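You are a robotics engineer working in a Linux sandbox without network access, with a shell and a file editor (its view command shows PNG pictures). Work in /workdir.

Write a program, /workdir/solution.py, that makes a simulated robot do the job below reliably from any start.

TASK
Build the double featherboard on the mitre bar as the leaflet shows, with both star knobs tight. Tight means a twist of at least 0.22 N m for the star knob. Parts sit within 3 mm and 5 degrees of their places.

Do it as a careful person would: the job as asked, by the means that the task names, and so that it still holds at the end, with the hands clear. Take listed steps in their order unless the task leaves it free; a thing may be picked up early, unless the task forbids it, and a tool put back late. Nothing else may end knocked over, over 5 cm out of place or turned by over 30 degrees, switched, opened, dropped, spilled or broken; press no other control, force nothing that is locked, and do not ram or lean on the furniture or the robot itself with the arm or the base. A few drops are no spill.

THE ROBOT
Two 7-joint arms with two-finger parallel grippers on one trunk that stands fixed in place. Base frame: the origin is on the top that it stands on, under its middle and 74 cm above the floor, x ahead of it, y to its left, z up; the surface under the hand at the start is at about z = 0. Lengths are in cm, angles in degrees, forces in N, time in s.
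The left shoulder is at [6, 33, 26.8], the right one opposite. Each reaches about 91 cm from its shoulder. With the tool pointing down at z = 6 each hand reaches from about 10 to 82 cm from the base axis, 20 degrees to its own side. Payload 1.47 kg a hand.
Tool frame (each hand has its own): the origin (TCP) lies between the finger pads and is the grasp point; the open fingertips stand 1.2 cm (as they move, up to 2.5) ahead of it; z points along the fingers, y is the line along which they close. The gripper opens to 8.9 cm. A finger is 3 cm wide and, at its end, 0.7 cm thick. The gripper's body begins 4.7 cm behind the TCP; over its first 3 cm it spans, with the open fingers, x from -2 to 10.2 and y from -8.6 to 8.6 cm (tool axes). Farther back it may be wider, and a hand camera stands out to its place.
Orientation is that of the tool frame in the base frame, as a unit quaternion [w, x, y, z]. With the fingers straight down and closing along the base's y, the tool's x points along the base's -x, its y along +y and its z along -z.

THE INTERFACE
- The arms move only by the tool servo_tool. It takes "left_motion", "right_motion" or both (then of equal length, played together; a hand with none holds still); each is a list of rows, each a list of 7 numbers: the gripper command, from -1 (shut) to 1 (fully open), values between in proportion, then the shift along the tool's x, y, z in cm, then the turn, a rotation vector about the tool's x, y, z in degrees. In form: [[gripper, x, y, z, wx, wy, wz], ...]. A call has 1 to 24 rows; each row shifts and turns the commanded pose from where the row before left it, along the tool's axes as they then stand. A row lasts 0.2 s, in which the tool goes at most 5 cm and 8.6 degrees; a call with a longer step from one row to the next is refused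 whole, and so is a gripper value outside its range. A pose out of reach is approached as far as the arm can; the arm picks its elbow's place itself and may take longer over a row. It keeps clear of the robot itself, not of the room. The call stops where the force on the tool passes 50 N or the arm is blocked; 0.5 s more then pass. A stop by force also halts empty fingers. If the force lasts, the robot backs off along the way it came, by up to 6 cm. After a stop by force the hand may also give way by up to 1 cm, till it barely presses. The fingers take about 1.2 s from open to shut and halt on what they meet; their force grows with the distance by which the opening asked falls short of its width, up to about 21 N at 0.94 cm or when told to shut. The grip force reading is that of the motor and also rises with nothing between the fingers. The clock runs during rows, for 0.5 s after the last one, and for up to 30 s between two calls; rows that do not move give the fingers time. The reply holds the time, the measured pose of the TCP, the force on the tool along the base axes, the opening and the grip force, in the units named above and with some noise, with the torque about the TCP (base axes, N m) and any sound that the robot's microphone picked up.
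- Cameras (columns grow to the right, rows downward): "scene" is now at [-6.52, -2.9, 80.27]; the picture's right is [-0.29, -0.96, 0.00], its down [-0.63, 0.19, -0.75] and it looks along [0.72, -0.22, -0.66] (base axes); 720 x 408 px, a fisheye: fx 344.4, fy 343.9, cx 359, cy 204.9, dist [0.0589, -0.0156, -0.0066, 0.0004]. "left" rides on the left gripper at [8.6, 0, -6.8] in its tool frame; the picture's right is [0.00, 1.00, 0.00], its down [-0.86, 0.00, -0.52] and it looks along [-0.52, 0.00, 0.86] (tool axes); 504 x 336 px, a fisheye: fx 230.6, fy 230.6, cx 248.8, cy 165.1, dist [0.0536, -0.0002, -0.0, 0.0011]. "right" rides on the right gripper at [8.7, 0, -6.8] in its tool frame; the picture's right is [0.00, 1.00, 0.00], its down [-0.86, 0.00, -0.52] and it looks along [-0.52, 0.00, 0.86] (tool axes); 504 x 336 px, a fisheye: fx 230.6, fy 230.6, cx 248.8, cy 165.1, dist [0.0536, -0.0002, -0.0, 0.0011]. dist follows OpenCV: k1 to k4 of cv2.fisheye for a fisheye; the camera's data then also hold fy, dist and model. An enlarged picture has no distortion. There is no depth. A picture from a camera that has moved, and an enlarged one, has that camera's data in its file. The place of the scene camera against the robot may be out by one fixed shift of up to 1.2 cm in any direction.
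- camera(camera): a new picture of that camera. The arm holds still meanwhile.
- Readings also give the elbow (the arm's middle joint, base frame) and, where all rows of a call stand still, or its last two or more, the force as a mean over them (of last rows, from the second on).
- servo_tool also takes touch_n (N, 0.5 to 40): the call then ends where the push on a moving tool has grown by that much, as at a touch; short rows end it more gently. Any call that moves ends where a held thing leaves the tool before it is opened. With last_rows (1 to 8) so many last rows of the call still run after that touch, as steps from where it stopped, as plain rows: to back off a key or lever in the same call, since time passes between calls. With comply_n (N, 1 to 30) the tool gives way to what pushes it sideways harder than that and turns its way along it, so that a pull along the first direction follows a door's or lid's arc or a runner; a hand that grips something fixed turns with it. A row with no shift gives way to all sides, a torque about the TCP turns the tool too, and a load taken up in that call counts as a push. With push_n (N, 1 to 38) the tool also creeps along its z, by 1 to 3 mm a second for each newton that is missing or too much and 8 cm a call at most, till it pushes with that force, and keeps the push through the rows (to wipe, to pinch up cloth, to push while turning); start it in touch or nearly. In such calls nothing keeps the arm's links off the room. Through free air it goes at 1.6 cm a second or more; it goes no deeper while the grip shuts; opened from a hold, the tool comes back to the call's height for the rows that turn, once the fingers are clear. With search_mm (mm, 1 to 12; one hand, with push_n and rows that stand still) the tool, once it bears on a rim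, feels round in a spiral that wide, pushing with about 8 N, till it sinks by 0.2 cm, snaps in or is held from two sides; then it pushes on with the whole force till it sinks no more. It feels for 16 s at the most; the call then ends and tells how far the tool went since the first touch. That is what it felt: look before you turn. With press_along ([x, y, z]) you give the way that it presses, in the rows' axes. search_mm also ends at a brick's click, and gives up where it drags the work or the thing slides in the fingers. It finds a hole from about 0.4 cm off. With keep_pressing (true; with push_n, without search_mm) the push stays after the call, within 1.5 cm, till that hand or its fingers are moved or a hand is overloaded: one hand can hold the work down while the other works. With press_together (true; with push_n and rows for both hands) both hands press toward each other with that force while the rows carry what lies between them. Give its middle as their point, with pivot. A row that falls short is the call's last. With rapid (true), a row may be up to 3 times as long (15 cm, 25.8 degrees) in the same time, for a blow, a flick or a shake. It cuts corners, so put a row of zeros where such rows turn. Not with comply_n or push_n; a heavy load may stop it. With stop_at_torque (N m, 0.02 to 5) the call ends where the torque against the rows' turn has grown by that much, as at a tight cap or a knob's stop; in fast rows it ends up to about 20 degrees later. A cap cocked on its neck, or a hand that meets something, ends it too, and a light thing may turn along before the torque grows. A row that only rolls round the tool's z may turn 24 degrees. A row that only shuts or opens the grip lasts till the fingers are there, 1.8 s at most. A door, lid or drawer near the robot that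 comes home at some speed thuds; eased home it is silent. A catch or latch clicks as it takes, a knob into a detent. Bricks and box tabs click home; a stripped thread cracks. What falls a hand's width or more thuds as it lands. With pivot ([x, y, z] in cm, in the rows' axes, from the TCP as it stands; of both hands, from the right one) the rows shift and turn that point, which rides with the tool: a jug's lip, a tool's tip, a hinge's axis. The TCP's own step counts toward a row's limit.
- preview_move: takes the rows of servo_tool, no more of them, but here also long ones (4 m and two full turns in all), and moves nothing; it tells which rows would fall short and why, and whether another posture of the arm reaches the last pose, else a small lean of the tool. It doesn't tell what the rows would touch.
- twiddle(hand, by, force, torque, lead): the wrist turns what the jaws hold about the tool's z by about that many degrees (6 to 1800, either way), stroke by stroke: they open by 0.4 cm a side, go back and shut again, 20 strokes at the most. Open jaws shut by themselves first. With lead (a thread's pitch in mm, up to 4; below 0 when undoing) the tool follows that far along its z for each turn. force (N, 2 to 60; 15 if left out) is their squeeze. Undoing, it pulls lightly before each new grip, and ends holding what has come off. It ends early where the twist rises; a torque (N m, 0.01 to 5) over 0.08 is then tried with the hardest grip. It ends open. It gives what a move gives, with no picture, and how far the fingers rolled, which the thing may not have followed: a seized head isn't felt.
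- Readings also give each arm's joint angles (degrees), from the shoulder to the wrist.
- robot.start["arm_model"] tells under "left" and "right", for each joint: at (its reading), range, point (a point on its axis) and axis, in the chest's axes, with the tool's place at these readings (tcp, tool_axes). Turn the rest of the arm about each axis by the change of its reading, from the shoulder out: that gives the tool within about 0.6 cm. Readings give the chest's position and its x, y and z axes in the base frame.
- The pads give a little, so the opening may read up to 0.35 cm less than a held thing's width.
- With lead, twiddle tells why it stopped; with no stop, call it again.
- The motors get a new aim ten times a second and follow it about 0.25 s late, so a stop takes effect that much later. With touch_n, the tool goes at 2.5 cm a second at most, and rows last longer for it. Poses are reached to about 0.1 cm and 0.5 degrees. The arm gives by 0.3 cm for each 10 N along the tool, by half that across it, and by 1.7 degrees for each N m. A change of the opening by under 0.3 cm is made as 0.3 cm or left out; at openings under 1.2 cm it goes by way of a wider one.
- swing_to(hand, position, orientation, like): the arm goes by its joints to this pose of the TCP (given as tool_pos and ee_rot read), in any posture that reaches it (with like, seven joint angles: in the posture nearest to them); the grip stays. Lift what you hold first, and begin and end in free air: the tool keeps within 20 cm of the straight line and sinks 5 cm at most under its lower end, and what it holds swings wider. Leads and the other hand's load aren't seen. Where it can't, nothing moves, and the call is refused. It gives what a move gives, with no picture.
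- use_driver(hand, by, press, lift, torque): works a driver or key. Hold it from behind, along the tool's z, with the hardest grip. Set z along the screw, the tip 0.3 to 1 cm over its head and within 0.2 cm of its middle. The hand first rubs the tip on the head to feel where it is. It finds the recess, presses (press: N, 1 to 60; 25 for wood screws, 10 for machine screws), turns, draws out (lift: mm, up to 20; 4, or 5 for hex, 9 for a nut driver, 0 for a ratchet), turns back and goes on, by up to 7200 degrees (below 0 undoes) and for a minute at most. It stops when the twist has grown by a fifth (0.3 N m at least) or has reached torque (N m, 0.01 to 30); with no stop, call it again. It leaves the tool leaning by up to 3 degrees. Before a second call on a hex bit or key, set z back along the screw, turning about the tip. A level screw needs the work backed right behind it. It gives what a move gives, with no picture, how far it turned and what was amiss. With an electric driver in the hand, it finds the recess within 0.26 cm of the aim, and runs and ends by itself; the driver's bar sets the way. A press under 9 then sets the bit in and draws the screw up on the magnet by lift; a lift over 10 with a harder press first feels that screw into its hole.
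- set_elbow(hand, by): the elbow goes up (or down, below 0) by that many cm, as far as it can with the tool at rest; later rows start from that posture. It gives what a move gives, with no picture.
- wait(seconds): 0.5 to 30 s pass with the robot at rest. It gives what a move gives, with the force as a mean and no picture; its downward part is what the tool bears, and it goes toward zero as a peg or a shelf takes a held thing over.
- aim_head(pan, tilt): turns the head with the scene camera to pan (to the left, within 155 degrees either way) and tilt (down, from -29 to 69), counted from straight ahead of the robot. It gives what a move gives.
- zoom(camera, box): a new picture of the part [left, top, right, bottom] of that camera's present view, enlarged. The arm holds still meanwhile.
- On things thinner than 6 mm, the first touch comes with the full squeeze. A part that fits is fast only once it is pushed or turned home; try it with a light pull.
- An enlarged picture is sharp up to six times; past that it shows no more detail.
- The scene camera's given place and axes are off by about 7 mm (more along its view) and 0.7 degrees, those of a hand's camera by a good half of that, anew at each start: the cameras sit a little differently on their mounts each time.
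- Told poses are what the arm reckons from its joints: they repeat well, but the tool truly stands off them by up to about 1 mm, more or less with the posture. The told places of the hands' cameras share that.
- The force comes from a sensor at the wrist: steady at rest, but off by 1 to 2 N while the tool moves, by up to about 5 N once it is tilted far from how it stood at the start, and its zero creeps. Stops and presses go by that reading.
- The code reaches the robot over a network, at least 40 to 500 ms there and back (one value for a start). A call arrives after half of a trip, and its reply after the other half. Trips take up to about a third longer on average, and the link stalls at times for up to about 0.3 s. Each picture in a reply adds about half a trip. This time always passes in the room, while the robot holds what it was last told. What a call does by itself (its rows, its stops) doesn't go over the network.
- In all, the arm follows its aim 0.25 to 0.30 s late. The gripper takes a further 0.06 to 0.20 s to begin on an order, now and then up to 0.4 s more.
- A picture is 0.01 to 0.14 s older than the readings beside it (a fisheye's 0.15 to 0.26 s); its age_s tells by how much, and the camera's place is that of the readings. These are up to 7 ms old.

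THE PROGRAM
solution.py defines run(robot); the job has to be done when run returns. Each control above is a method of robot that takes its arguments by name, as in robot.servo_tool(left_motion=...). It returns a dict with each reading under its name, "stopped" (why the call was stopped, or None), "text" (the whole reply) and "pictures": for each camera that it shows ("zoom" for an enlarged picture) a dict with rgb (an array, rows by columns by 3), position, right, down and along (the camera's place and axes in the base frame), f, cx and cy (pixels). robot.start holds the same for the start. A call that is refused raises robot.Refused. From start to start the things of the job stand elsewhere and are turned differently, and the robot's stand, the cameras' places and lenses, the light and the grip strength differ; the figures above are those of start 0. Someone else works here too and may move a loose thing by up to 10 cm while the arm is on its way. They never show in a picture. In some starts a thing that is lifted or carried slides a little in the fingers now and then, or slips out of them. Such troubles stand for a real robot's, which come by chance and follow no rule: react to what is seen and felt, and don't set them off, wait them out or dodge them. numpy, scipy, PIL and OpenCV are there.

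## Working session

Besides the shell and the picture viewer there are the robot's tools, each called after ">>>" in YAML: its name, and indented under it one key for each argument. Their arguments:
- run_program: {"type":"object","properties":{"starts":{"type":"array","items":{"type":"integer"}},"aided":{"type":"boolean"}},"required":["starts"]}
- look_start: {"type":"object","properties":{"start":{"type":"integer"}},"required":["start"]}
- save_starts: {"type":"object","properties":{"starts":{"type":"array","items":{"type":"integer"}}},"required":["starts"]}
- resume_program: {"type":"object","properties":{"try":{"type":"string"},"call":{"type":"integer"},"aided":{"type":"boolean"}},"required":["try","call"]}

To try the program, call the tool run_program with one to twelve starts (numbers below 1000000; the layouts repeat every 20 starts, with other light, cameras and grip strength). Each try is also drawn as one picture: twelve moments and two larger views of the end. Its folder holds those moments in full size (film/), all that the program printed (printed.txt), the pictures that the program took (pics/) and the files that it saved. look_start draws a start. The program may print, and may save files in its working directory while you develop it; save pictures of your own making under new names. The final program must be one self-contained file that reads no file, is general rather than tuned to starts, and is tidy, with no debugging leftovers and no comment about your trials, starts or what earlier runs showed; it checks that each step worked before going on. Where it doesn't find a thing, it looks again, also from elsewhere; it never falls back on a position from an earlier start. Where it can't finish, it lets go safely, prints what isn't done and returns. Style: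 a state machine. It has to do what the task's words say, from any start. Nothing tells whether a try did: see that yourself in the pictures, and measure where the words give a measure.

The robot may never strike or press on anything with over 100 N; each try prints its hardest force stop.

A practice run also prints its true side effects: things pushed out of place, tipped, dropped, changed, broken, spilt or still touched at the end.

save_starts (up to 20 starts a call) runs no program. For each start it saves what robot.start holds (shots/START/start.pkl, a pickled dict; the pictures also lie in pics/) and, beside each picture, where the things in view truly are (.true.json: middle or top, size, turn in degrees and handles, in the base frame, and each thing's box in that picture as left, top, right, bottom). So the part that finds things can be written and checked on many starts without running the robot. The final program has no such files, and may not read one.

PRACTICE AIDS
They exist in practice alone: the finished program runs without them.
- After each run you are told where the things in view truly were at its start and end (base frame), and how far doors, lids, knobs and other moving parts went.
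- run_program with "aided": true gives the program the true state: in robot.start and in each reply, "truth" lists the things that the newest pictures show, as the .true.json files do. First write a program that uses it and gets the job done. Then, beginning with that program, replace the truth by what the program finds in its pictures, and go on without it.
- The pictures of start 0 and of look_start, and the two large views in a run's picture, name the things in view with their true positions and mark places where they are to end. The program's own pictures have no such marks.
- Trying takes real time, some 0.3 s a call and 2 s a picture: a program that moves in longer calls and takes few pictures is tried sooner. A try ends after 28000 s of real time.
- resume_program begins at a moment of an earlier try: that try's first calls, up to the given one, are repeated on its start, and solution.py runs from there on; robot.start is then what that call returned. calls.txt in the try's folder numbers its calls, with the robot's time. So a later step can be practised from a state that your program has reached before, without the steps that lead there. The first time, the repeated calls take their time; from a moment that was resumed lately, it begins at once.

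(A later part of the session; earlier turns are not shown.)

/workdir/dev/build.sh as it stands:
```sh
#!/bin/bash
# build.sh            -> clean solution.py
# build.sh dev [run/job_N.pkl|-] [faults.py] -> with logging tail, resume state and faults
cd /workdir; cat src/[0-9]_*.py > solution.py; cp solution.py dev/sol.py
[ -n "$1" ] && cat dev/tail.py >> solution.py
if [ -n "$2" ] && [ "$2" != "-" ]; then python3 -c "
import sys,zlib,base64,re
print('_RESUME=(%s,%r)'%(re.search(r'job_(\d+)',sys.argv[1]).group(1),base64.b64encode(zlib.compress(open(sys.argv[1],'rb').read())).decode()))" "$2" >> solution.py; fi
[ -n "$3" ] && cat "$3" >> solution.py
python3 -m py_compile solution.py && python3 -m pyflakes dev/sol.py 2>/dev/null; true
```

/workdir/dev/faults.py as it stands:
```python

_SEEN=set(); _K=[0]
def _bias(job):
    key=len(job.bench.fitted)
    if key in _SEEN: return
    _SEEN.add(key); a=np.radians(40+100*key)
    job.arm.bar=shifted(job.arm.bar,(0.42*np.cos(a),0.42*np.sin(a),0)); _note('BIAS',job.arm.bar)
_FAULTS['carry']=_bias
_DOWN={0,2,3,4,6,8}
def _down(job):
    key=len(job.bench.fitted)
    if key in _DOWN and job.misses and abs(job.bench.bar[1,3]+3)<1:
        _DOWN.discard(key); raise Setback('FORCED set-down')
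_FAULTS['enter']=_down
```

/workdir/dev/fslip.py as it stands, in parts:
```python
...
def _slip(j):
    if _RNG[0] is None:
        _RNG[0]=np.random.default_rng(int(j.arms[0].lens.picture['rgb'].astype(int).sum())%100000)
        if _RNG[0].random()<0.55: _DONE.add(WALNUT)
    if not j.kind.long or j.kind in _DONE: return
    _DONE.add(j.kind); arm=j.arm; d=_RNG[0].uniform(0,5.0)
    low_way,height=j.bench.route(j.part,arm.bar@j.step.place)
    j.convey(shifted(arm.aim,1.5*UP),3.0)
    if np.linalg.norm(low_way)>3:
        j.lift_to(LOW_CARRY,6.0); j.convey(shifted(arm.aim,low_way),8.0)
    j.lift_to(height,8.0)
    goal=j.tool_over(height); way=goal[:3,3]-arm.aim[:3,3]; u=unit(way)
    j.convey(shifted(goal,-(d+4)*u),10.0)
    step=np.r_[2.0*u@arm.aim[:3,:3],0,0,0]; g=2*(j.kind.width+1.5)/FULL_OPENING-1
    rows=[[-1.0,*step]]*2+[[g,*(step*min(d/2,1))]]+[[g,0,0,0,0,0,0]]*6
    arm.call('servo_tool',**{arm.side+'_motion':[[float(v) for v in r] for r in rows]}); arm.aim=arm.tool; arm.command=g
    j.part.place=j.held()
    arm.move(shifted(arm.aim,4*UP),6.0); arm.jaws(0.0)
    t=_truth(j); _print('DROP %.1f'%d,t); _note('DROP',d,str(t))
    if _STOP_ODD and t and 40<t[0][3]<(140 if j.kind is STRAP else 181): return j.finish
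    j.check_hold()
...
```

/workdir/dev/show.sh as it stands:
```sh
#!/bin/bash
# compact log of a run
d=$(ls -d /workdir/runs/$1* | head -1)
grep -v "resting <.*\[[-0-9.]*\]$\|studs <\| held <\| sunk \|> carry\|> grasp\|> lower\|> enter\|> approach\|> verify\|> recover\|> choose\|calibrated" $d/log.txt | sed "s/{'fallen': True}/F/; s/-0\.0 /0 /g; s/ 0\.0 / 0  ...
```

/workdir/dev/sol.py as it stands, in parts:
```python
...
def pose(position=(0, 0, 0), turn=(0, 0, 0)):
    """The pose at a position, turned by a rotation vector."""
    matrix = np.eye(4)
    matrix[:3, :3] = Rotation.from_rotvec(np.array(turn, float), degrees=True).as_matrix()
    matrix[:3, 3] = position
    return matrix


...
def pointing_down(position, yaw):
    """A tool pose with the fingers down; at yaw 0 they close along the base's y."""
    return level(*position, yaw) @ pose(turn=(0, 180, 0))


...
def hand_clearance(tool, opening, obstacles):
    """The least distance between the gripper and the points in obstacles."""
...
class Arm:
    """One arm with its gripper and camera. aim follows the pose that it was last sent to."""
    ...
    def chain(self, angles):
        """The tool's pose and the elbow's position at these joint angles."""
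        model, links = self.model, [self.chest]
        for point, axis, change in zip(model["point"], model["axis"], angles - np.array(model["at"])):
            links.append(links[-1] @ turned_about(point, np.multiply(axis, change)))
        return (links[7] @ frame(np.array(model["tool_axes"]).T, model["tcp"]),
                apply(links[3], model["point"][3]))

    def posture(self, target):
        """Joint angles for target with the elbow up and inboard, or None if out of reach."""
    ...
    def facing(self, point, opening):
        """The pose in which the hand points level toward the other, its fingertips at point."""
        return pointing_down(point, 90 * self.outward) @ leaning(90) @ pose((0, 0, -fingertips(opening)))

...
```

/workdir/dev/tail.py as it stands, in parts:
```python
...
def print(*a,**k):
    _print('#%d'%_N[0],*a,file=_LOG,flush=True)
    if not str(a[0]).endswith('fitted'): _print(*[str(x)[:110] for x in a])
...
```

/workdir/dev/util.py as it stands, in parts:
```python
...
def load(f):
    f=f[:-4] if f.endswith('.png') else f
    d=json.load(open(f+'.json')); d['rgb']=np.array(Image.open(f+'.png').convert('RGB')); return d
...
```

```bash
cd /workdir && dev/show.sh 047_start7401 170 | head -24; grep -v "truth\|zoom" runs/047_start7401/trace.txt | awk '$1>195 && $1<232' | cut -c1-150
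```

```text
  #198 loose  []
  #198 loose F [maple <28.37 -2.99 9.65|0.1 32.0 -0.1> m0.98 t1.23]
  #198 grasp_for <30.59 -3.00 10.94|25.0 25.1 87.6> 7.20
  #204 resting <28.37 -3.02 9.60|-0.2 31.8 -0.1> [0.98 0.98]
  #204 resting <28.57 -3.09 8.33|0 0 1.3> [0.41 0.29]
  #204 resting <28.64 -2.94 9.13|0 0 0.9> [0.41 0.17]
  #204 grasp_for <30.58 -3.02 10.90|25.0 24.8 87.6> 7.20
  #224 verify <0.02 0.05 -0.07|0 0 0.1> 0.88 absent: [0.12]
#224 maple comb fitted
  #229 loose  [clamp <40.47 -3.07 2.79|0 0 -0.3> m0.97 t1.00]
  #234 resting <40.49 -3.04 2.80|0 0 -0.2> [0.97 0.96]
  #234 resting <40.49 -3.04 2.80|0 0 -0.2> [0.97 0.96]
  #234 resting <40.48 -2.65 3.86|0 0 -0.2> [0.61 0.50]
  #251 verify <0.06 0.00 -0.05|0 0 -0.0> 0.83 absent: [0.27]
#251 clamp strap fitted
  #262 loose  [thick <25.01 17.45 2.07|0 0 0.0> m0.94 t1.36]
  #267 resting <25.01 17.20 2.76|1.0 -0.2 0.0> [0.95 0.65]
  #267 resting <25.02 17.02 3.20|0 0 -0.0> [0.91 0.91]
  #288 verify <0.04 -0.00 -0.04|0 0 -0.0> 0.84 absent: [0.00]
#288 thick washer fitted
  #293 loose  [thick <25.00 23.11 3.10|0 0 0.0> m0.94 t1.20]
  #298 resting <25.02 23.07 3.20|0 0 0.0> [0.91 0.91]
  #298 resting <24.96 23.40 2.40|0.9 0.1 0.0> [0.95 0.35]
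  #298 resting <25.03 22.69 4.11|-0.1 0.2 0.0> [0.93 0.18]
196 swing_to right 373.9 [29.73, -3.0, 19.98] F [0.1, 0.2, 0.3] T [-0.02, 0.0, 0.0] w 8.88 e -29.69 j4 136.6 j7 -52.4 g 0.1  
197 servo_tool right 375.2 [29.73, -3.02, 19.97] F [0.0, 0.2, 0.2] T [-0.03, -0.01, 0.0] w 8.88 e -29.69 j4 136.7 j7 -52.4 g 0.1  
199 swing_to right 390.1 [32.46, -3.02, 20.01] F [0.0, 0.1, 0.2] T [-0.01, -0.01, 0.06] w 8.88 e -26.43 j4 112.4 j7 -60.2 g 0.2  
200 servo_tool right 391.6 [32.4, -3.01, 20.02] F [0.0, 0.0, 0.1] T [0.0, 0.0, 0.04] w 7.2 e -26.43 j4 112.3 j7 -60.2 g 0.0  
201 servo_tool right 392.9 [32.43, -3.03, 14.96] F [0.0, -0.1, 0.1] T [0.03, 0.01, 0.03] w 7.2 e -24.79 j4 116.1 j7 -63.3 g 0.1  
202 servo_tool right 394.4 [32.38, -3.04, 13.93] F [0.1, 0.0, 0.2] T [0.0, 0.0, 0.05] w 7.2 e -24.6 j4 116.9 j7 -63.8 g 0.1  
203 servo_tool right 395.7 [32.39, -3.04, 13.94] F [0.1, 0.0, 0.2] T [0.01, 0.01, 0.05] w 7.2 e -24.6 j4 116.9 j7 -63.8 g 0.0  
205 servo_tool right 397.6 [32.35, -3.02, 13.82] F [0.1, 0.0, 0.2] T [0.01, 0.02, 0.03] w 7.2 e -24.4 j4 116.7 j7 -63.4 g 0.1  
206 servo_tool right 400.3 [30.51, -3.01, 10.87] F [0.2, 0.4, 0.3] T [-0.03, 0.01, 0.07] w 7.2 e -24.1 j4 121.6 j7 -64.0 g 0.0  
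207 servo_tool right 402.5 [30.59, -3.02, 10.89] F [0.5, 0.2, 0.3] T [-0.02, 0.0, 0.06] w 5.61 e -24.1 j4 121.6 j7 -64.1 g 26.9  
209 servo_tool right 404.6 [30.56, -3.01, 12.33] F [0.2, 0.0, -0.9] T [0.01, 0.04, 0.04] w 5.61 e -24.7 j4 121.0 j7 -63.0 g 27.2  
210 servo_tool right 405.9 [30.55, -3.06, 15.25] F [0.2, 0.1, -1.0] T [-0.01, 0.05, 0.04] w 5.61 e -25.9 j4 119.5 j7 -61.0 g 26.9  
211 servo_tool right 407.5 [29.68, -3.04, 13.99] F [-0.1, 0.1, -0.6] T [-0.03, -0.02, 0.01] w 5.61 e -33.1 j4 142.7 j7 -37.1 g 26.8  
212 servo_tool right 408.8 [29.69, -3.01, 14.0] F [0.0, 0.4, -0.6] T [-0.05, 0.0, 0.0] w 5.61 e -33.1 j4 142.6 j7 -37.1 g 27.5  
214 servo_tool right 410.5 [29.69, -3.02, 13.44] F [0.1, 0.3, -0.5] T [-0.04, 0.01, 0.01] w 5.61 e -32.89 j4 143.3 j7 -36.6 g 27.2  
215 servo_tool right 414.6 [29.7, -2.98, 11.37] F [0.1, 0.4, -0.4] T [-0.04, 0.01, 0.01] w 5.61 e -31.7 j4 144.5 j7 -36.9 g 27.1  
216 servo_tool right 416.2 [29.7, -2.97, 9.47] F [0.3, 0.2, -0.6] T [-0.03, 0.04, 0.0] w 5.61 e -30.5 j4 145.6 j7 -37.3 g 27.1  
217 servo_tool right 419.0 [29.71, -2.96, 8.93] F [0.3, 0.3, 0.6] T [-0.07, 0.04, 0.0] w 5.61 e -30.1 j4 145.7 j7 -37.4 g 27.4 stopped in row 10 (righ
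218 servo_tool right 420.4 [29.71, -2.96, 8.93] F [0.2, 0.3, 0.3] T [-0.03, 0.02, 0.01] w 6.84 e -30.1 j4 145.7 j7 -37.4 g 0.1  
219 servo_tool right 421.5 [29.71, -2.96, 8.93] F [0.2, 0.2, 0.2] T [-0.03, 0.02, 0.0] w 6.84 e -30.1 j4 145.7 j7 -37.4 g 0.0  
220 servo_tool right 423.6 [29.67, -3.03, 16.01] F [0.0, 0.2, 0.2] T [-0.04, 0.0, 0.0] w 6.81 e -34.09 j4 141.2 j7 -36.5 g 0.0  
221 servo_tool right 425.1 [29.67, -3.01, 16.0] F [0.0, 0.4, 0.1] T [-0.05, -0.01, 0.0] w 8.88 e -34.01 j4 141.2 j7 -36.5 g 0.1  
222 servo_tool right 426.1 [28.45, -2.95, 15.99] F [0.2, 0.3, 0.1] T [-0.04, 0.04, 0.0] w 8.88 e -34.61 j4 142.5 j7 -35.0 g 0.0  
223 servo_tool right 427.4 [28.43, -2.96, 15.98] F [0.2, 0.2, 0.0] T [-0.02, 0.03, 0.0] w 8.88 e -34.61 j4 142.5 j7 -35.0 g 0.0  
226 servo_tool right 430.6 [28.51, -2.95, 20.0] F [0.0, 0.4, -0.2] T [-0.06, 0.0, 0.0] w 8.88 e -36.09 j4 138.6 j7 -35.0 g 0.0  
227 swing_to right 432.3 [41.01, -3.23, 19.98] F [0.1, 0.4, 0.0] T [-0.05, 0.01, 0.0] w 8.88 e -29.61 j4 121.7 j7 -49.8 g 0.1  
228 servo_tool right 433.6 [40.95, -3.26, 19.97] F [0.1, 0.4, 0.1] T [-0.06, 0.0, 0.0] w 8.88 e -29.61 j4 121.9 j7 -49.7 g 0.0  
230 servo_tool right 436.5 [40.96, -3.26, 19.96] F [0.2, 0.5, 0.0] T [-0.07, 0.02, 0.0] w 4.05 e -29.61 j4 121.9 j7 -49.7 g 0.1  
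231 servo_tool right 437.8 [40.45, -3.01, 15.04] F [0.0, 0.3, 0.3] T [-0.03, 0.0, 0.0] w 4.05 e -28.59 j4 126.9 j7 -47.9 g 0.1  
```

```bash
cd /workdir/dev && cat > t_ho.py <<'EOF'
from util import *
import pickle,types
st=pickle.load(open(glob.glob('/workdir/shots/*/start.pkl')[0],'rb'))
rob=types.SimpleNamespace(start=st)
A={s:Arm(rob,s) for s in('left','right')}
for y0 in (-13,-3,7):
  for hy in (0,y0):
    for side in A:
        a=A[side]; out=[]
        park=a.posture(pointing_down((35.5,y0+27*a.outward,24),-90*a.outward))
        comb=np.array([(x,hy+y,z) for x in np.arange(37,43.1,1) for y in(-1.6,0,1.6) for z in np.arange(19,41.1,1)])
        for z in (26,34):
          for back in (8,12):
            t=a.facing((40,hy,z),5.6); q=a.posture(t@pose((0,0,-back))); q0=a.posture(t)
            if q is None or q0 is None: out.append(None); continue
            path=[a.chain(park+(q-park)*s) for s in np.linspace(0,1,40)]
            out.append((round(min(hand_clearance(p,7.6,comb) for p,_ in path),1),round(max(a.outward*e[1] for _,e in path))))
        print(y0,hy,side,out)
EOF
python3 t_ho.py
```

```text
-13 0 left [(4.0, 32), (5.7, 33), (3.6, 26), (5.5, 26)]
-13 0 right [(6.9, 32), (10.9, 33), (6.9, 26), (10.9, 26)]
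-13 -13 left [(6.1, 35), (10.0, 31), (6.4, 28), (10.0, 27)]
-13 -13 right [(6.5, 36), (9.7, 35), (6.5, 30), (9.3, 33)]
-3 0 left [(6.3, 32), (9.9, 33), (6.1, 26), (9.1, 26)]
-3 0 right [(6.8, 32), (10.5, 33), (6.7, 26), (10.4, 26)]
-3 -3 left [(6.5, 32), (10.2, 32), (6.4, 26), (10.0, 26)]
-3 -3 right [(6.6, 33), (9.3, 36), (6.4, 26), (9.7, 27)]
7 0 left [(6.9, 32), (10.8, 33), (6.9, 26), (10.7, 26)]
7 0 right [(5.9, 32), (8.8, 33), (5.7, 26), (8.1, 26)]
7 7 left [(6.2, 36), (9.4, 36), (6.5, 27), (9.6, 29)]
7 7 right [(6.5, 31), (10.1, 32), (6.4, 26), (10.0, 26)]
```

```bash
cd /workdir && sed -i 's/uniform(0,5.0)/uniform(0,3.5)/' dev/fslip.py && dev/build.sh dev - dev/fslip.py && rm -rf old/src_pushout && cp -r src old/src_pushout
```

```text
(no output)
```

>>> run_program:
  starts: [7414,7434,7403,7423,7416,7408,7405,7401,7410,7411]
  aided: true

```text
start 7414: the program ran to its end; ended at 644 s after 373 calls; force stops 0; side effects: none; picture: runs/048_start7414/film.png
truly, at the start (base frame, cm): walnut comb middle [41.7, 11.3, 2.8], turned -86.0 degrees; maple comb middle [41.7, -37.8, 2.8], turned -93.0 degrees; clamp strap middle [40.5, -13.0, 3.2], turned -90.0 degrees; spacer middle [31.5, 7.0, 3.1], turned -90.0 degrees; thick washer middle [25.0, 7.0, 3.3], turned -90.0 degrees; spacer middle [31.5, 13.0, 3.1], turned -90.0 degrees; thick washer middle [25.0, 13.0, 3.3], turned -90.0 degrees; star knob middle [29.5, -33.0, 3.4], turned -90.0 degrees; star knob middle [29.5, -40.5, 3.4], turned -90.0 degrees; mitre bar middle [28.5, -13.0, 6.1], turned -90.0 degrees; featherboard kit board middle [34.5, -13.0, 1.8], turned -90.0 degrees; featherboard leaflet middle [63.4, -14.9, 13.3], turned -92.0 degrees
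truly, at the end (base frame, cm): walnut comb middle [29.7, -13.9, 3.7], turned -90.0 degrees; maple comb middle [29.6, -13.8, 7.5], turned -90.0 degrees; clamp strap middle [28.5, -13.0, 8.7], turned -90.0 degrees; spacer middle [28.5, -17.5, 5.6], turned -90.0 degrees; thick washer middle [25.0, 7.0, 3.3], turned -90.0 degrees; spacer middle [28.5, -8.6, 5.6], turned -89.0 degrees; thick washer middle [25.0, 13.0, 3.3], turned -90.0 degrees; star knob middle [29.5, -33.0, 3.4], turned -90.0 degrees; star knob middle [29.5, -40.5, 3.4], turned -90.0 degrees; mitre bar middle [28.5, -13.0, 6.1], turned -90.0 degrees; featherboard kit board middle [34.5, -13.0, 1.8], turned -90.0 degrees; featherboard leaflet middle [63.4, -14.9, 13.3], turned -92.0 degrees
DROP 1.3 [('walnut', [34.8, -14.0, 3.1], -95.0, 171)]
the walnut comb slipped in the fingers or out of them
the walnut comb has moved
the fingers did not get hold of the walnut comb
the fingers did not get hold of the walnut comb
the fingers did not get hold of the walnut comb
the walnut comb lies upside down
DROP 0.5 [('maple ', [29.7, -13.8, 7.5], -90.0, 0)]
the maple comb slipped in the fingers or out of them
DROP 3.3 [('clamp ', [30.3, -13.0, 8.7], -90.0, 4)]
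the clamp strap slipped in the fingers or out of them
the featherboard is built
max left elbow y 32.19

start 7434: the program ran to its end; ended at 569 s after 344 calls; force stops 0; side effects: none; picture: runs/048_start7434/film.png
truly, at the start (base frame, cm): walnut comb middle [41.8, 11.3, 2.8], turned -86.0 degrees; maple comb middle [41.7, -37.9, 2.8], turned -93.0 degrees; clamp strap middle [40.5, -13.0, 3.2], turned -90.0 degrees; spacer middle [31.5, 7.0, 3.1], turned -90.0 degrees; thick washer middle [25.0, 7.0, 3.3], turned -90.0 degrees; spacer middle [31.5, 13.0, 3.1], turned -90.0 degrees; thick washer middle [25.0, 13.0, 3.3], turned -90.0 degrees; star knob middle [29.5, -33.0, 3.4], turned -90.0 degrees; star knob middle [29.5, -40.5, 3.4], turned -90.0 degrees; mitre bar middle [28.5, -13.0, 6.1], turned -90.0 degrees; featherboard kit board middle [34.5, -13.0, 1.8], turned -90.0 degrees; featherboard leaflet middle [63.4, -15.0, 13.3], turned -92.0 degrees
truly, at the end (base frame, cm): walnut comb middle [29.6, -13.8, 3.7], turned -91.0 degrees; maple comb middle [29.6, -13.8, 7.5], turned -90.0 degrees; clamp strap middle [28.4, -12.9, 8.7], turned -90.0 degrees; spacer middle [28.3, -17.5, 5.6], turned -90.0 degrees; thick washer middle [25.0, 7.0, 3.3], turned -90.0 degrees; spacer middle [28.4, -8.5, 5.6], turned -90.0 degrees; thick washer middle [25.0, 13.0, 3.3], turned -90.0 degrees; star knob middle [29.5, -33.0, 3.4], turned -90.0 degrees; star knob middle [29.5, -40.5, 3.4], turned -90.0 degrees; mitre bar middle [28.4, -13.0, 6.1], turned -90.0 degrees; featherboard kit board middle [34.5, -13.0, 1.8], turned -90.0 degrees; featherboard leaflet middle [63.4, -15.0, 13.3], turned -92.0 degrees
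DROP 0.9 [('maple ', [35.2, -14.5, 2.8], -90.0, 180)]
the maple comb slipped in the fingers or out of them
the maple comb has moved
the fingers had no room at the maple comb
the maple comb lies upside down
DROP 3.3 [('clamp ', [31.8, -12.9, 8.5], -88.0, 6)]
the clamp strap slipped in the fingers or out of them
the featherboard is built
max left elbow y 32.2

start 7403: the program ran to its end; ended at 906 s after 357 calls; force stops 0; side effects: none; picture: runs/048_start7403/film.png
truly, at the start (base frame, cm): walnut comb middle [41.7, 31.3, 2.8], turned -86.0 degrees; maple comb middle [41.7, -17.8, 2.8], turned -93.0 degrees; clamp strap middle [40.5, 7.0, 3.2], turned -90.0 degrees; spacer middle [31.5, 27.0, 3.1], turned -90.0 degrees; thick washer middle [25.0, 27.0, 3.3], turned -90.0 degrees; spacer middle [31.5, 33.0, 3.1], turned -90.0 degrees; thick washer middle [25.0, 33.0, 3.3], turned -90.0 degrees; star knob middle [29.5, -13.0, 3.4], turned -90.0 degrees; star knob middle [29.5, -20.5, 3.4], turned -90.0 degrees; mitre bar middle [28.5, 7.0, 6.1], turned -90.0 degrees; featherboard kit board middle [34.5, 7.0, 1.8], turned -90.0 degrees; featherboard leaflet middle [62.8, 8.6, 13.3], turned -90.0 degrees
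truly, at the end (base frame, cm): walnut comb middle [29.7, 6.2, 3.7], turned -90.0 degrees; maple comb middle [34.5, 3.3, 4.1], turned -90.0 degrees; clamp strap middle [40.5, 7.1, 3.2], turned -93.0 degrees; spacer middle [28.6, 2.5, 5.7], turned -90.0 degrees; thick washer middle [25.0, 27.0, 3.3], turned -90.0 degrees; spacer middle [28.5, 11.5, 5.7], turned -88.0 degrees; thick washer middle [25.0, 33.0, 3.3], turned -90.0 degrees; star knob middle [29.5, -13.0, 3.4], turned -90.0 degrees; star knob middle [29.5, -20.5, 3.4], turned -90.0 degrees; mitre bar middle [28.5, 7.0, 6.1], turned -90.0 degrees; featherboard kit board middle [34.5, 7.0, 1.8], turned -90.0 degrees; featherboard leaflet middle [62.8, 8.6, 13.3], turned -90.0 degrees
DROP 2.9 [('maple ', [34.5, 3.3, 4.1], -90.0, 32)]
the maple comb slipped in the fingers or out of them
the maple comb has moved
the fingers did not get hold of the maple comb
the right hand cannot get at the maple comb
the fingers did not get hold of the maple comb
the fingers did not get hold of the maple comb
the right hand cannot get at the maple comb
the right hand cannot get at the maple comb
the right hand cannot get at the maple comb
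the right hand cannot get at the maple comb
the right hand cannot get at the maple comb
the right hand cannot get at the maple comb
the fingers did not get hold of the maple comb
the fingers did not get hold of the maple comb
the fingers did not get hold of the maple comb
not done: maple comb, clamp strap, thick washer, thick washer, star knob, star knob
max left elbow y 33.19

start 7423: the program ran to its end; ended at 744 s after 354 calls; force stops 0; side effects: none; picture: runs/048_start7423/film.png
truly, at the start (base frame, cm): walnut comb middle [41.8, 31.3, 2.8], turned -86.0 degrees; maple comb middle [41.7, -17.9, 2.8], turned -93.0 degrees; clamp strap middle [40.5, 7.0, 3.2], turned -90.0 degrees; spacer middle [31.5, 27.0, 3.1], turned -90.0 degrees; thick washer middle [25.0, 27.0, 3.3], turned -90.0 degrees; spacer middle [31.5, 33.0, 3.1], turned -90.0 degrees; thick washer middle [25.0, 33.0, 3.3], turned -90.0 degrees; star knob middle [29.5, -13.0, 3.4], turned -90.0 degrees; star knob middle [29.5, -20.5, 3.4], turned -90.0 degrees; featherboard leaflet middle [62.8, 8.5, 13.3], turned -90.0 degrees; featherboard kit board middle [34.5, 7.0, 1.8], turned -90.0 degrees; mitre bar middle [28.5, 7.0, 6.1], turned -90.0 degrees
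truly, at the end (base frame, cm): walnut comb middle [29.7, 6.3, 3.7], turned -90.0 degrees; maple comb middle [29.7, 6.2, 7.5], turned -90.0 degrees; clamp strap middle [28.6, 7.0, 8.7], turned -90.0 degrees; spacer middle [28.5, 2.6, 5.6], turned -90.0 degrees; thick washer middle [25.0, 27.0, 3.3], turned -90.0 degrees; spacer middle [28.5, 11.6, 5.6], turned -90.0 degrees; thick washer middle [25.0, 33.0, 3.3], turned -90.0 degrees; star knob middle [29.5, -13.0, 3.4], turned -90.0 degrees; star knob middle [29.5, -20.5, 3.4], turned -90.0 degrees; mitre bar middle [28.5, 7.1, 6.1], turned -90.0 degrees; featherboard kit board middle [34.5, 7.0, 1.8], turned -90.0 degrees; featherboard leaflet middle [62.8, 8.5, 13.3], turned -90.0 degrees
DROP 0.8 [('maple ', [35.3, 5.6, 3.9], -90.0, 152)]
the maple comb slipped in the fingers or out of them
the maple comb has moved
the left hand cannot get at the maple comb
the fingers had no room at the maple comb
the maple comb lies upside down
DROP 2.3 [('clamp ', [30.4, 7.0, 8.6], -89.0, 6)]
the clamp strap slipped in the fingers or out of them
the featherboard is built
max left elbow y 34.0

start 7416: the program ran to its end; ended at 616 s after 374 calls; force stops 0; side effects: none; picture: runs/048_start7416/film.png
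truly, at the start (base frame, cm): walnut comb middle [41.7, 16.3, 2.8], turned -86.0 degrees; maple comb middle [41.7, -32.8, 2.8], turned -93.0 degrees; clamp strap middle [40.5, -8.0, 3.2], turned -90.0 degrees; spacer middle [31.5, 12.0, 3.1], turned -90.0 degrees; thick washer middle [25.0, 12.0, 3.3], turned -90.0 degrees; spacer middle [31.5, 18.0, 3.1], turned -90.0 degrees; thick washer middle [25.0, 18.0, 3.3], turned -90.0 degrees; star knob middle [29.5, -28.0, 3.4], turned -90.0 degrees; star knob middle [29.5, -35.5, 3.4], turned -90.0 degrees; featherboard leaflet middle [63.1, -10.7, 13.3], turned -92.0 degrees; featherboard kit board middle [34.5, -8.0, 1.8], turned -90.0 degrees; mitre bar middle [28.5, -8.0, 6.1], turned -90.0 degrees
truly, at the end (base frame, cm): walnut comb middle [29.5, -8.8, 3.7], turned -90.0 degrees; maple comb middle [29.5, -8.9, 7.5], turned -90.0 degrees; clamp strap middle [28.4, -8.0, 8.7], turned -90.0 degrees; spacer middle [28.3, -12.5, 5.6], turned -90.0 degrees; thick washer middle [25.0, 12.0, 3.3], turned -90.0 degrees; spacer middle [28.3, -3.5, 5.6], turned -90.0 degrees; thick washer middle [25.0, 18.0, 3.3], turned -90.0 degrees; star knob middle [29.5, -28.0, 3.4], turned -90.0 degrees; star knob middle [29.5, -35.5, 3.4], turned -90.0 degrees; mitre bar middle [28.4, -8.0, 6.1], turned -90.0 degrees; featherboard kit board middle [34.5, -8.0, 1.8], turned -90.0 degrees; featherboard leaflet middle [63.1, -10.7, 13.3], turned -92.0 degrees
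DROP 2.5 [('maple ', [35.3, -10.2, 3.2], -89.0, 171)]
the maple comb slipped in the fingers or out of them
the maple comb has moved
the fingers had no room at the maple comb
the maple comb lies upside down
the maple comb slipped in the fingers or out of them
the maple comb lies upside down
DROP 3.5 [('clamp ', [30.8, -8.0, 8.6], -91.0, 6)]
the clamp strap slipped in the fingers or out of them
the featherboard is built
max left elbow y 32.61

start 7408: the program ran to its end; ended at 446 s after 243 calls; force stops 0; side effects: none; picture: runs/048_start7408/film.png
truly, at the start (base frame, cm): walnut comb middle [41.7, 16.3, 2.8], turned -86.0 degrees; maple comb middle [41.7, -32.8, 2.8], turned -93.0 degrees; clamp strap middle [40.5, -8.0, 3.2], turned -90.0 degrees; spacer middle [31.5, 12.0, 3.1], turned -90.0 degrees; thick washer middle [25.0, 12.0, 3.3], turned -90.0 degrees; spacer middle [31.5, 18.0, 3.1], turned -90.0 degrees; thick washer middle [25.0, 18.0, 3.3], turned -90.0 degrees; star knob middle [29.5, -28.0, 3.4], turned -90.0 degrees; star knob middle [29.5, -35.5, 3.4], turned -90.0 degrees; mitre bar middle [28.5, -8.0, 6.1], turned -90.0 degrees; featherboard kit board middle [34.5, -8.0, 1.8], turned -90.0 degrees; featherboard leaflet middle [63.1, -6.7, 13.3], turned -86.0 degrees
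truly, at the end (base frame, cm): walnut comb middle [29.6, -8.7, 3.7], turned -90.0 degrees; maple comb middle [29.6, -8.7, 7.5], turned -90.0 degrees; clamp strap middle [28.4, -7.9, 8.7], turned -90.0 degrees; spacer middle [28.4, -12.4, 5.6], turned -90.0 degrees; thick washer middle [25.0, 12.0, 3.3], turned -90.0 degrees; spacer middle [28.4, -3.3, 5.6], turned -76.0 degrees; thick washer middle [25.0, 18.0, 3.3], turned -90.0 degrees; star knob middle [29.5, -28.0, 3.4], turned -90.0 degrees; star knob middle [29.5, -35.5, 3.4], turned -90.0 degrees; mitre bar middle [28.5, -7.9, 6.1], turned -90.0 degrees; featherboard kit board middle [34.5, -8.0, 1.8], turned -90.0 degrees; featherboard leaflet middle [63.1, -6.7, 13.3], turned -86.0 degrees
DROP 0.1 [('maple ', [29.6, -8.7, 7.5], -90.0, 0)]
the maple comb slipped in the fingers or out of them
DROP 1.8 [('clamp ', [30.2, -7.9, 8.7], -90.0, 5)]
the clamp strap slipped in the fingers or out of them
the featherboard is built
max left elbow y 32.5

start 7405: the program ran to its end; ended at 584 s after 265 calls; force stops 0; side effects: none; picture: runs/048_start7405/film.png
truly, at the start (base frame, cm): walnut comb middle [41.8, 26.3, 2.8], turned -86.0 degrees; maple comb middle [41.7, -22.9, 2.8], turned -93.0 degrees; clamp strap middle [40.5, 2.0, 3.2], turned -90.0 degrees; spacer middle [31.5, 22.0, 3.1], turned -90.0 degrees; thick washer middle [25.0, 22.0, 3.3], turned -90.0 degrees; spacer middle [31.5, 28.0, 3.1], turned -90.0 degrees; thick washer middle [25.0, 28.0, 3.3], turned -90.0 degrees; star knob middle [29.5, -18.0, 3.4], turned -90.0 degrees; star knob middle [29.5, -25.5, 3.4], turned -90.0 degrees; featherboard leaflet middle [63.5, 0.5, 13.3], turned -92.0 degrees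; featherboard kit board middle [34.5, 2.0, 1.8], turned -90.0 degrees; mitre bar middle [28.5, 2.0, 6.1], turned -90.0 degrees
truly, at the end (base frame, cm): walnut comb middle [34.4, 4.3, 2.8], turned -90.0 degrees; maple comb middle [41.7, -22.9, 2.8], turned -93.0 degrees; clamp strap middle [40.5, 2.0, 3.2], turned -90.0 degrees; spacer middle [31.5, 22.0, 3.1], turned -90.0 degrees; thick washer middle [25.0, 22.0, 3.3], turned -90.0 degrees; spacer middle [31.5, 28.0, 3.1], turned -90.0 degrees; thick washer middle [25.0, 28.0, 3.3], turned -90.0 degrees; star knob middle [29.5, -18.0, 3.4], turned -90.0 degrees; star knob middle [29.5, -25.5, 3.4], turned -90.0 degrees; mitre bar middle [28.5, 2.0, 6.1], turned -90.0 degrees; featherboard kit board middle [34.5, 2.0, 1.8], turned -90.0 degrees; featherboard leaflet middle [63.5, 0.5, 13.3], turned -92.0 degrees
DROP 3.5 [('walnut', [34.4, 4.3, 2.8], -90.0, 180)]
the walnut comb slipped in the fingers or out of them
the walnut comb has moved
the fingers did not get hold of the walnut comb
the fingers did not get hold of the walnut comb
the fingers did not get hold of the walnut comb
the fingers did not get hold of the walnut comb
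the fingers did not get hold of the walnut comb
the fingers did not get hold of the walnut comb
the fingers did not get hold of the walnut comb
the fingers did not get hold of the walnut comb
the fingers did not get hold of the walnut comb
the fingers did not get hold of the walnut comb
the fingers did not get hold of the walnut comb
the fingers did not get hold of the walnut comb
the fingers did not get hold of the walnut comb
not done: walnut comb, spacer, spacer, maple comb, clamp strap, thick washer, thick washer, star knob, star knob
max left elbow y 32.8

start 7401: the program ran to its end; ended at 445 s after 254 calls; force stops 0; side effects: none; picture: runs/048_start7401/film.png
truly, at the start (base frame, cm): walnut comb middle [41.8, 21.3, 2.8], turned -86.0 degrees; maple comb middle [41.7, -27.9, 2.8], turned -93.0 degrees; clamp strap middle [40.5, -3.0, 3.2], turned -90.0 degrees; spacer middle [31.5, 17.0, 3.1], turned -90.0 degrees; thick washer middle [25.0, 17.0, 3.3], turned -90.0 degrees; spacer middle [31.5, 23.0, 3.1], turned -90.0 degrees; thick washer middle [25.0, 23.0, 3.3], turned -90.0 degrees; star knob middle [29.5, -23.0, 3.4], turned -90.0 degrees; star knob middle [29.5, -30.5, 3.4], turned -90.0 degrees; mitre bar middle [28.5, -3.0, 6.1], turned -90.0 degrees; featherboard kit board middle [34.5, -3.0, 1.8], turned -90.0 degrees; featherboard leaflet middle [64.1, 7.0, 13.3], turned -91.0 degrees
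truly, at the end (base frame, cm): walnut comb middle [29.6, -3.7, 3.7], turned -90.0 degrees; maple comb middle [29.6, -3.7, 7.5], turned -90.0 degrees; clamp strap middle [28.5, -2.9, 8.7], turned -90.0 degrees; spacer middle [28.4, -7.4, 5.6], turned -90.0 degrees; thick washer middle [25.0, 17.0, 3.3], turned -90.0 degrees; spacer middle [28.4, 1.6, 5.6], turned -90.0 degrees; thick washer middle [25.0, 23.0, 3.3], turned -90.0 degrees; star knob middle [29.5, -23.0, 3.4], turned -90.0 degrees; star knob middle [29.5, -30.5, 3.4], turned -90.0 degrees; mitre bar middle [28.5, -2.9, 6.1], turned -90.0 degrees; featherboard kit board middle [34.5, -3.0, 1.8], turned -90.0 degrees; featherboard leaflet middle [64.1, 7.0, 13.3], turned -91.0 degrees
the maple comb does not lie as it seemed
the maple comb has moved
DROP 0.2 [('maple ', [29.6, -3.7, 7.5], -90.0, 0)]
the maple comb slipped in the fingers or out of them
DROP 3.4 [('clamp ', [31.2, -2.8, 8.5], -91.0, 6)]
the clamp strap slipped in the fingers or out of them
the featherboard is built
max left elbow y 33.2

start 7410: the program ran to its end; ended at 654 s after 356 calls; force stops 0; side effects: none; picture: runs/048_start7410/film.png
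truly, at the start (base frame, cm): walnut comb middle [41.7, 21.3, 2.8], turned -86.0 degrees; maple comb middle [41.7, -27.8, 2.8], turned -93.0 degrees; clamp strap middle [40.5, -3.0, 3.2], turned -90.0 degrees; spacer middle [31.5, 17.0, 3.1], turned -90.0 degrees; thick washer middle [25.0, 17.0, 3.3], turned -90.0 degrees; spacer middle [31.5, 23.0, 3.1], turned -90.0 degrees; thick washer middle [25.0, 23.0, 3.3], turned -90.0 degrees; star knob middle [29.5, -23.0, 3.4], turned -90.0 degrees; star knob middle [29.5, -30.5, 3.4], turned -90.0 degrees; featherboard leaflet middle [64.2, -2.8, 13.3], turned -90.0 degrees; featherboard kit board middle [34.5, -3.0, 1.8], turned -90.0 degrees; mitre bar middle [28.5, -3.0, 6.1], turned -90.0 degrees
truly, at the end (base frame, cm): walnut comb middle [29.5, -3.8, 3.7], turned -90.0 degrees; maple comb middle [29.6, -3.9, 7.5], turned -90.0 degrees; clamp strap middle [28.4, -3.0, 8.7], turned -90.0 degrees; spacer middle [28.4, -7.5, 5.6], turned -90.0 degrees; thick washer middle [25.0, 17.0, 3.3], turned -90.0 degrees; spacer middle [28.4, 1.5, 5.6], turned -90.0 degrees; thick washer middle [25.0, 23.0, 3.3], turned -90.0 degrees; star knob middle [29.5, -23.0, 3.4], turned -90.0 degrees; star knob middle [29.5, -30.5, 3.4], turned -90.0 degrees; mitre bar middle [28.4, -3.0, 6.1], turned -90.0 degrees; featherboard kit board middle [34.5, -3.0, 1.8], turned -90.0 degrees; featherboard leaflet middle [64.2, -2.8, 13.3], turned -90.0 degrees
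DROP 0.3 [('walnut', [29.7, -3.8, 3.7], -90.0, 0)]
the walnut comb slipped in the fingers or out of them
DROP 0.9 [('maple ', [35.2, -4.6, 2.8], -90.0, 180)]
the maple comb slipped in the fingers or out of them
the maple comb has moved
the fingers had no room at the maple comb
the maple comb lies upside down
DROP 3.2 [('clamp ', [32.1, -2.9, 8.4], -85.0, 6)]
the clamp strap slipped in the fingers or out of them
the fingers did not get hold of the clamp strap
the featherboard is built
max left elbow y 33.19

start 7411: the program ran to its end; ended at 602 s after 341 calls; force stops 0; side effects: none; picture: runs/048_start7411/film.png
truly, at the start (base frame, cm): walnut comb middle [41.8, 21.3, 2.8], turned -86.0 degrees; maple comb middle [41.7, -27.9, 2.8], turned -93.0 degrees; clamp strap middle [40.5, -3.0, 3.2], turned -90.0 degrees; spacer middle [31.5, 17.0, 3.1], turned -90.0 degrees; thick washer middle [25.0, 17.0, 3.3], turned -90.0 degrees; spacer middle [31.5, 23.0, 3.1], turned -90.0 degrees; thick washer middle [25.0, 23.0, 3.3], turned -90.0 degrees; star knob middle [29.5, -23.0, 3.4], turned -90.0 degrees; star knob middle [29.5, -30.5, 3.4], turned -90.0 degrees; mitre bar middle [28.5, -3.0, 6.1], turned -90.0 degrees; featherboard kit board middle [34.5, -3.0, 1.8], turned -90.0 degrees; featherboard leaflet middle [63.3, -0.6, 13.3], turned -92.0 degrees
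truly, at the end (base frame, cm): walnut comb middle [29.6, -3.8, 3.7], turned -90.0 degrees; maple comb middle [29.7, -3.8, 7.5], turned -90.0 degrees; clamp strap middle [28.5, -3.0, 8.7], turned -90.0 degrees; spacer middle [28.4, -7.5, 5.6], turned -93.0 degrees; thick washer middle [25.0, 17.0, 3.3], turned -90.0 degrees; spacer middle [28.4, 1.5, 5.6], turned -89.0 degrees; thick washer middle [25.0, 23.0, 3.3], turned -90.0 degrees; star knob middle [29.5, -23.0, 3.4], turned -90.0 degrees; star knob middle [29.5, -30.5, 3.4], turned -90.0 degrees; mitre bar middle [28.5, -3.0, 6.1], turned -90.0 degrees; featherboard kit board middle [34.5, -3.0, 1.8], turned -90.0 degrees; featherboard leaflet middle [63.3, -0.6, 13.3], turned -92.0 degrees
DROP 0.5 [('maple ', [37.1, -4.1, 3.6], -91.0, 161)]
the maple comb slipped in the fingers or out of them
the maple comb has moved
the fingers had no room at the maple comb
the maple comb lies upside down
DROP 2.5 [('clamp ', [30.1, -3.0, 8.7], -90.0, 1)]
the clamp strap slipped in the fingers or out of them
the featherboard is built
max left elbow y 33.12
```

```bash
cd /workdir; dev/show.sh 048_start7405 150 | sed -n '/DROP/,$p' | grep -v "loose  \[\]" | head -32; grep -v "truth\|zoom" runs/048_start7405/trace.txt | awk '$1>88 && $1<125' | cut -c1-170
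```

```text
  #73 DROP 3.49 [('walnut', [34.4, 4.3, 2.8], -90.0, 180)]
#73 the walnut comb slipped in the fingers or out of them
  #81 verify <0.10 -0.00 -0.01|0 0 0.1> 0.11 absent: [0.26]
  #90 loose F []
  #91 loose F [walnut~<35.55 5.06 2.00|0 0 179.6> m0.87 t1.16]
#91 the walnut comb has moved
  #91 grasp_for <34.34 3.81 4.40|-7.9 7.8 90.2> 7.20
  #94 loose F [walnut~<35.63 5.03 2.00|0 0 179.7> m0.91 t1.05]
  #94 grasp_for <34.43 3.78 4.40|-7.9 7.8 90.0> 7.20
  #99 resting <35.61 5.04 2.00|0 0 179.4> [0.89 0.84]
  #99 resting <35.93 4.81 0.00|0 0 -179.9> [0.46 0.34]
  #99 grasp_for <34.39 3.80 4.40|-7.9 7.8 90.3> 7.20
#103 the fingers did not get hold of the walnut comb
  #103 grasp_for <34.38 2.22 4.40|-7.9 7.8 90.3> 7.20
  #106 loose F [walnut~<35.59 5.06 2.00|0 0 179.7> m0.92 t1.06]
  #106 grasp_for <34.37 2.24 4.40|-7.9 7.8 90.0> 7.20
  #111 resting <35.61 5.04 2.00|0 0 179.5> [0.91 0.86]
  #111 grasp_for <34.39 2.22 4.40|-7.9 7.8 90.3> 7.20
#115 the fingers did not get hold of the walnut comb
  #115 grasp_for <34.40 3.80 4.40|-7.8 -7.9 -89.2> 7.20
  #119 loose F [walnut~<35.63 5.05 2.00|0 0 179.7> m0.91 t1.12]
  #119 grasp_for <34.42 3.81 4.40|-7.8 -7.9 -89.4> 7.20
  #124 resting <35.61 4.99 2.00|0 0 179.8> [0.91 0.86]
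  #124 grasp_for <34.40 3.74 4.40|-7.8 -7.9 -89.5> 7.20
#128 the fingers did not get hold of the walnut comb
  #128 grasp_for <34.40 3.74 4.40|-7.9 7.8 90.0> 7.20
  #132 loose F [walnut~<35.62 5.07 2.00|0 0 179.7> m0.91 t1.06]
  #132 grasp_for <34.41 3.82 4.40|-7.9 7.8 90.1> 7.20
  #137 resting <35.59 5.03 2.00|0 0 179.5> [0.89 0.84]
  #137 resting <35.92 4.80 0.00|0 0 -179.9> [0.44 0.34]
  #137 grasp_for <34.38 3.78 4.40|-7.9 7.8 90.3> 7.20
#141 the fingers did not get hold of the walnut comb
89 servo_tool right 164.9 [30.29, 3.22, 20.0] F [-0.3, -0.2, -0.2] T [0.01, -0.06, -0.02] w 8.88 e -29.4 j4 126.8 j7 -37.8 g 0.0  
92 servo_tool right 183.4 [34.32, 3.22, 20.0] F [-0.3, 0.0, 0.0] T [-0.05, -0.06, 0.0] w 8.88 e -29.69 j4 129.6 j7 -49.2 g 0.0  
93 servo_tool right 184.7 [34.39, 3.21, 20.02] F [-0.5, 0.1, -0.1] T [-0.05, -0.08, -0.01] w 8.88 e -29.69 j4 129.5 j7 -49.1 g 0.1  
95 servo_tool right 192.9 [34.39, 3.21, 20.01] F [-0.3, 0.0, -0.1] T [-0.03, -0.06, -0.01] w 7.2 e -29.69 j4 129.5 j7 -49.1 g 0.1  
96 servo_tool right 194.1 [34.39, 3.16, 14.97] F [-0.5, -0.3, -0.4] T [0.02, -0.06, -0.01] w 7.2 e -29.1 j4 133.9 j7 -48.0 g 0.0  
97 servo_tool right 197.9 [34.44, 3.23, 7.79] F [-0.4, -0.1, 0.0] T [-0.01, -0.06, -0.01] w 7.2 e -27.79 j4 137.3 j7 -41.5 g 0.0  
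98 servo_tool right 199.1 [34.43, 3.23, 7.81] F [-0.3, -0.2, 0.0] T [-0.01, -0.05, -0.01] w 7.2 e -27.79 j4 137.3 j7 -41.5 g 0.0  
100 servo_tool right 200.9 [34.43, 3.23, 7.8] F [-0.3, -0.2, 0.1] T [-0.02, -0.06, -0.01] w 7.2 e -27.79 j4 137.4 j7 -40.9 g 0.1  
101 servo_tool right 203.7 [34.37, 3.82, 4.79] F [-0.2, -0.5, 0.9] T [-0.02, 0.0, 0.01] w 7.2 e -26.7 j4 136.9 j7 -36.2 g 0.1 stopped in row 9 (right hand): the force on 
102 servo_tool right 204.7 [34.37, 3.82, 4.79] F [0.0, -0.3, 0.7] T [-0.02, 0.0, 0.0] w 7.2 e -26.7 j4 136.9 j7 -36.2 g 0.2  
103 servo_tool right 207.5 [34.39, 3.76, 16.08] F [-0.3, -0.1, 0.0] T [-0.01, -0.06, -0.01] w 7.2 e -29.09 j4 132.3 j7 -46.6 g 0.0  
104 servo_tool right 209.0 [34.29, 1.58, 20.04] F [-0.2, 0.0, -0.2] T [-0.03, -0.04, -0.01] w 7.2 e -30.1 j4 132.2 j7 -52.2 g 0.0  
105 servo_tool right 210.4 [34.31, 1.6, 20.02] F [-0.2, 0.1, -0.1] T [-0.06, -0.04, -0.01] w 8.88 e -30.1 j4 132.0 j7 -52.6 g 0.0  
107 servo_tool right 218.7 [34.31, 1.59, 20.02] F [-0.2, 0.0, -0.2] T [-0.04, -0.04, -0.01] w 7.2 e -30.1 j4 132.1 j7 -52.6 g 0.0  
108 servo_tool right 219.9 [34.35, 1.59, 15.04] F [-0.5, 0.1, 0.0] T [-0.04, -0.1, -0.02] w 7.2 e -29.4 j4 136.0 j7 -51.6 g 0.1  
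109 servo_tool right 223.8 [34.39, 1.64, 7.88] F [-0.5, -0.2, 0.0] T [-0.01, -0.08, -0.01] w 7.2 e -28.19 j4 139.6 j7 -46.3 g 0.1  
110 servo_tool right 225.0 [34.4, 1.64, 7.9] F [-0.4, -0.2, 0.0] T [-0.01, -0.06, -0.01] w 7.2 e -28.19 j4 139.7 j7 -46.3 g 0.0  
112 servo_tool right 226.7 [34.39, 1.64, 7.89] F [-0.4, -0.1, 0.0] T [-0.02, -0.07, -0.02] w 7.2 e -28.19 j4 139.7 j7 -46.3 g 0.1  
113 servo_tool right 229.4 [34.49, 2.19, 4.78] F [-0.1, 0.0, 0.7] T [-0.04, -0.02, 0.0] w 7.2 e -27.2 j4 139.2 j7 -41.6 g 0.3 stopped in row 9 (right hand): the force on 
114 servo_tool right 230.4 [34.48, 2.18, 4.78] F [0.0, 0.3, 0.6] T [-0.03, -0.04, -0.02] w 7.2 e -27.2 j4 139.2 j7 -41.5 g 0.2  
115 servo_tool right 233.3 [34.39, 2.21, 16.04] F [-0.3, -0.1, 0.0] T [-0.02, -0.06, -0.02] w 7.2 e -29.5 j4 134.4 j7 -50.7 g 0.0  
116 servo_tool right 234.7 [34.38, 2.25, 20.0] F [-0.4, 0.0, -0.2] T [-0.01, -0.07, -0.01] w 7.2 e -30.0 j4 130.9 j7 -51.5 g 0.0  
117 swing_to right 239.3 [34.39, 3.14, 19.96] F [-0.5, -0.2, 0.0] T [-0.01, -0.09, -0.01] w 7.2 e -29.3 j4 129.5 j7 129.5 g 0.1  
118 servo_tool right 240.8 [34.38, 3.15, 19.95] F [-0.3, -0.2, 0.0] T [0.0, -0.07, -0.01] w 8.88 e -29.3 j4 129.5 j7 129.5 g 0.1  
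120 servo_tool right 249.6 [34.38, 3.15, 19.95] F [-0.4, -0.2, -0.1] T [-0.01, -0.07, -0.01] w 7.2 e -29.3 j4 129.5 j7 129.5 g 0.2  
121 servo_tool right 250.8 [34.45, 3.19, 14.99] F [-0.3, -0.2, -0.3] T [0.0, -0.07, -0.01] w 7.2 e -29.0 j4 133.6 j7 131.7 g 0.0  
122 servo_tool right 254.6 [34.44, 3.31, 7.88] F [-0.1, 0.1, 0.1] T [-0.05, -0.04, 0.0] w 7.2 e -28.29 j4 137.0 j7 140.6 g 0.0  
123 servo_tool right 256.0 [34.44, 3.3, 7.89] F [-0.1, 0.0, 0.1] T [-0.04, -0.02, 0.0] w 7.2 e -28.3 j4 137.0 j7 140.6 g 0.1  
```

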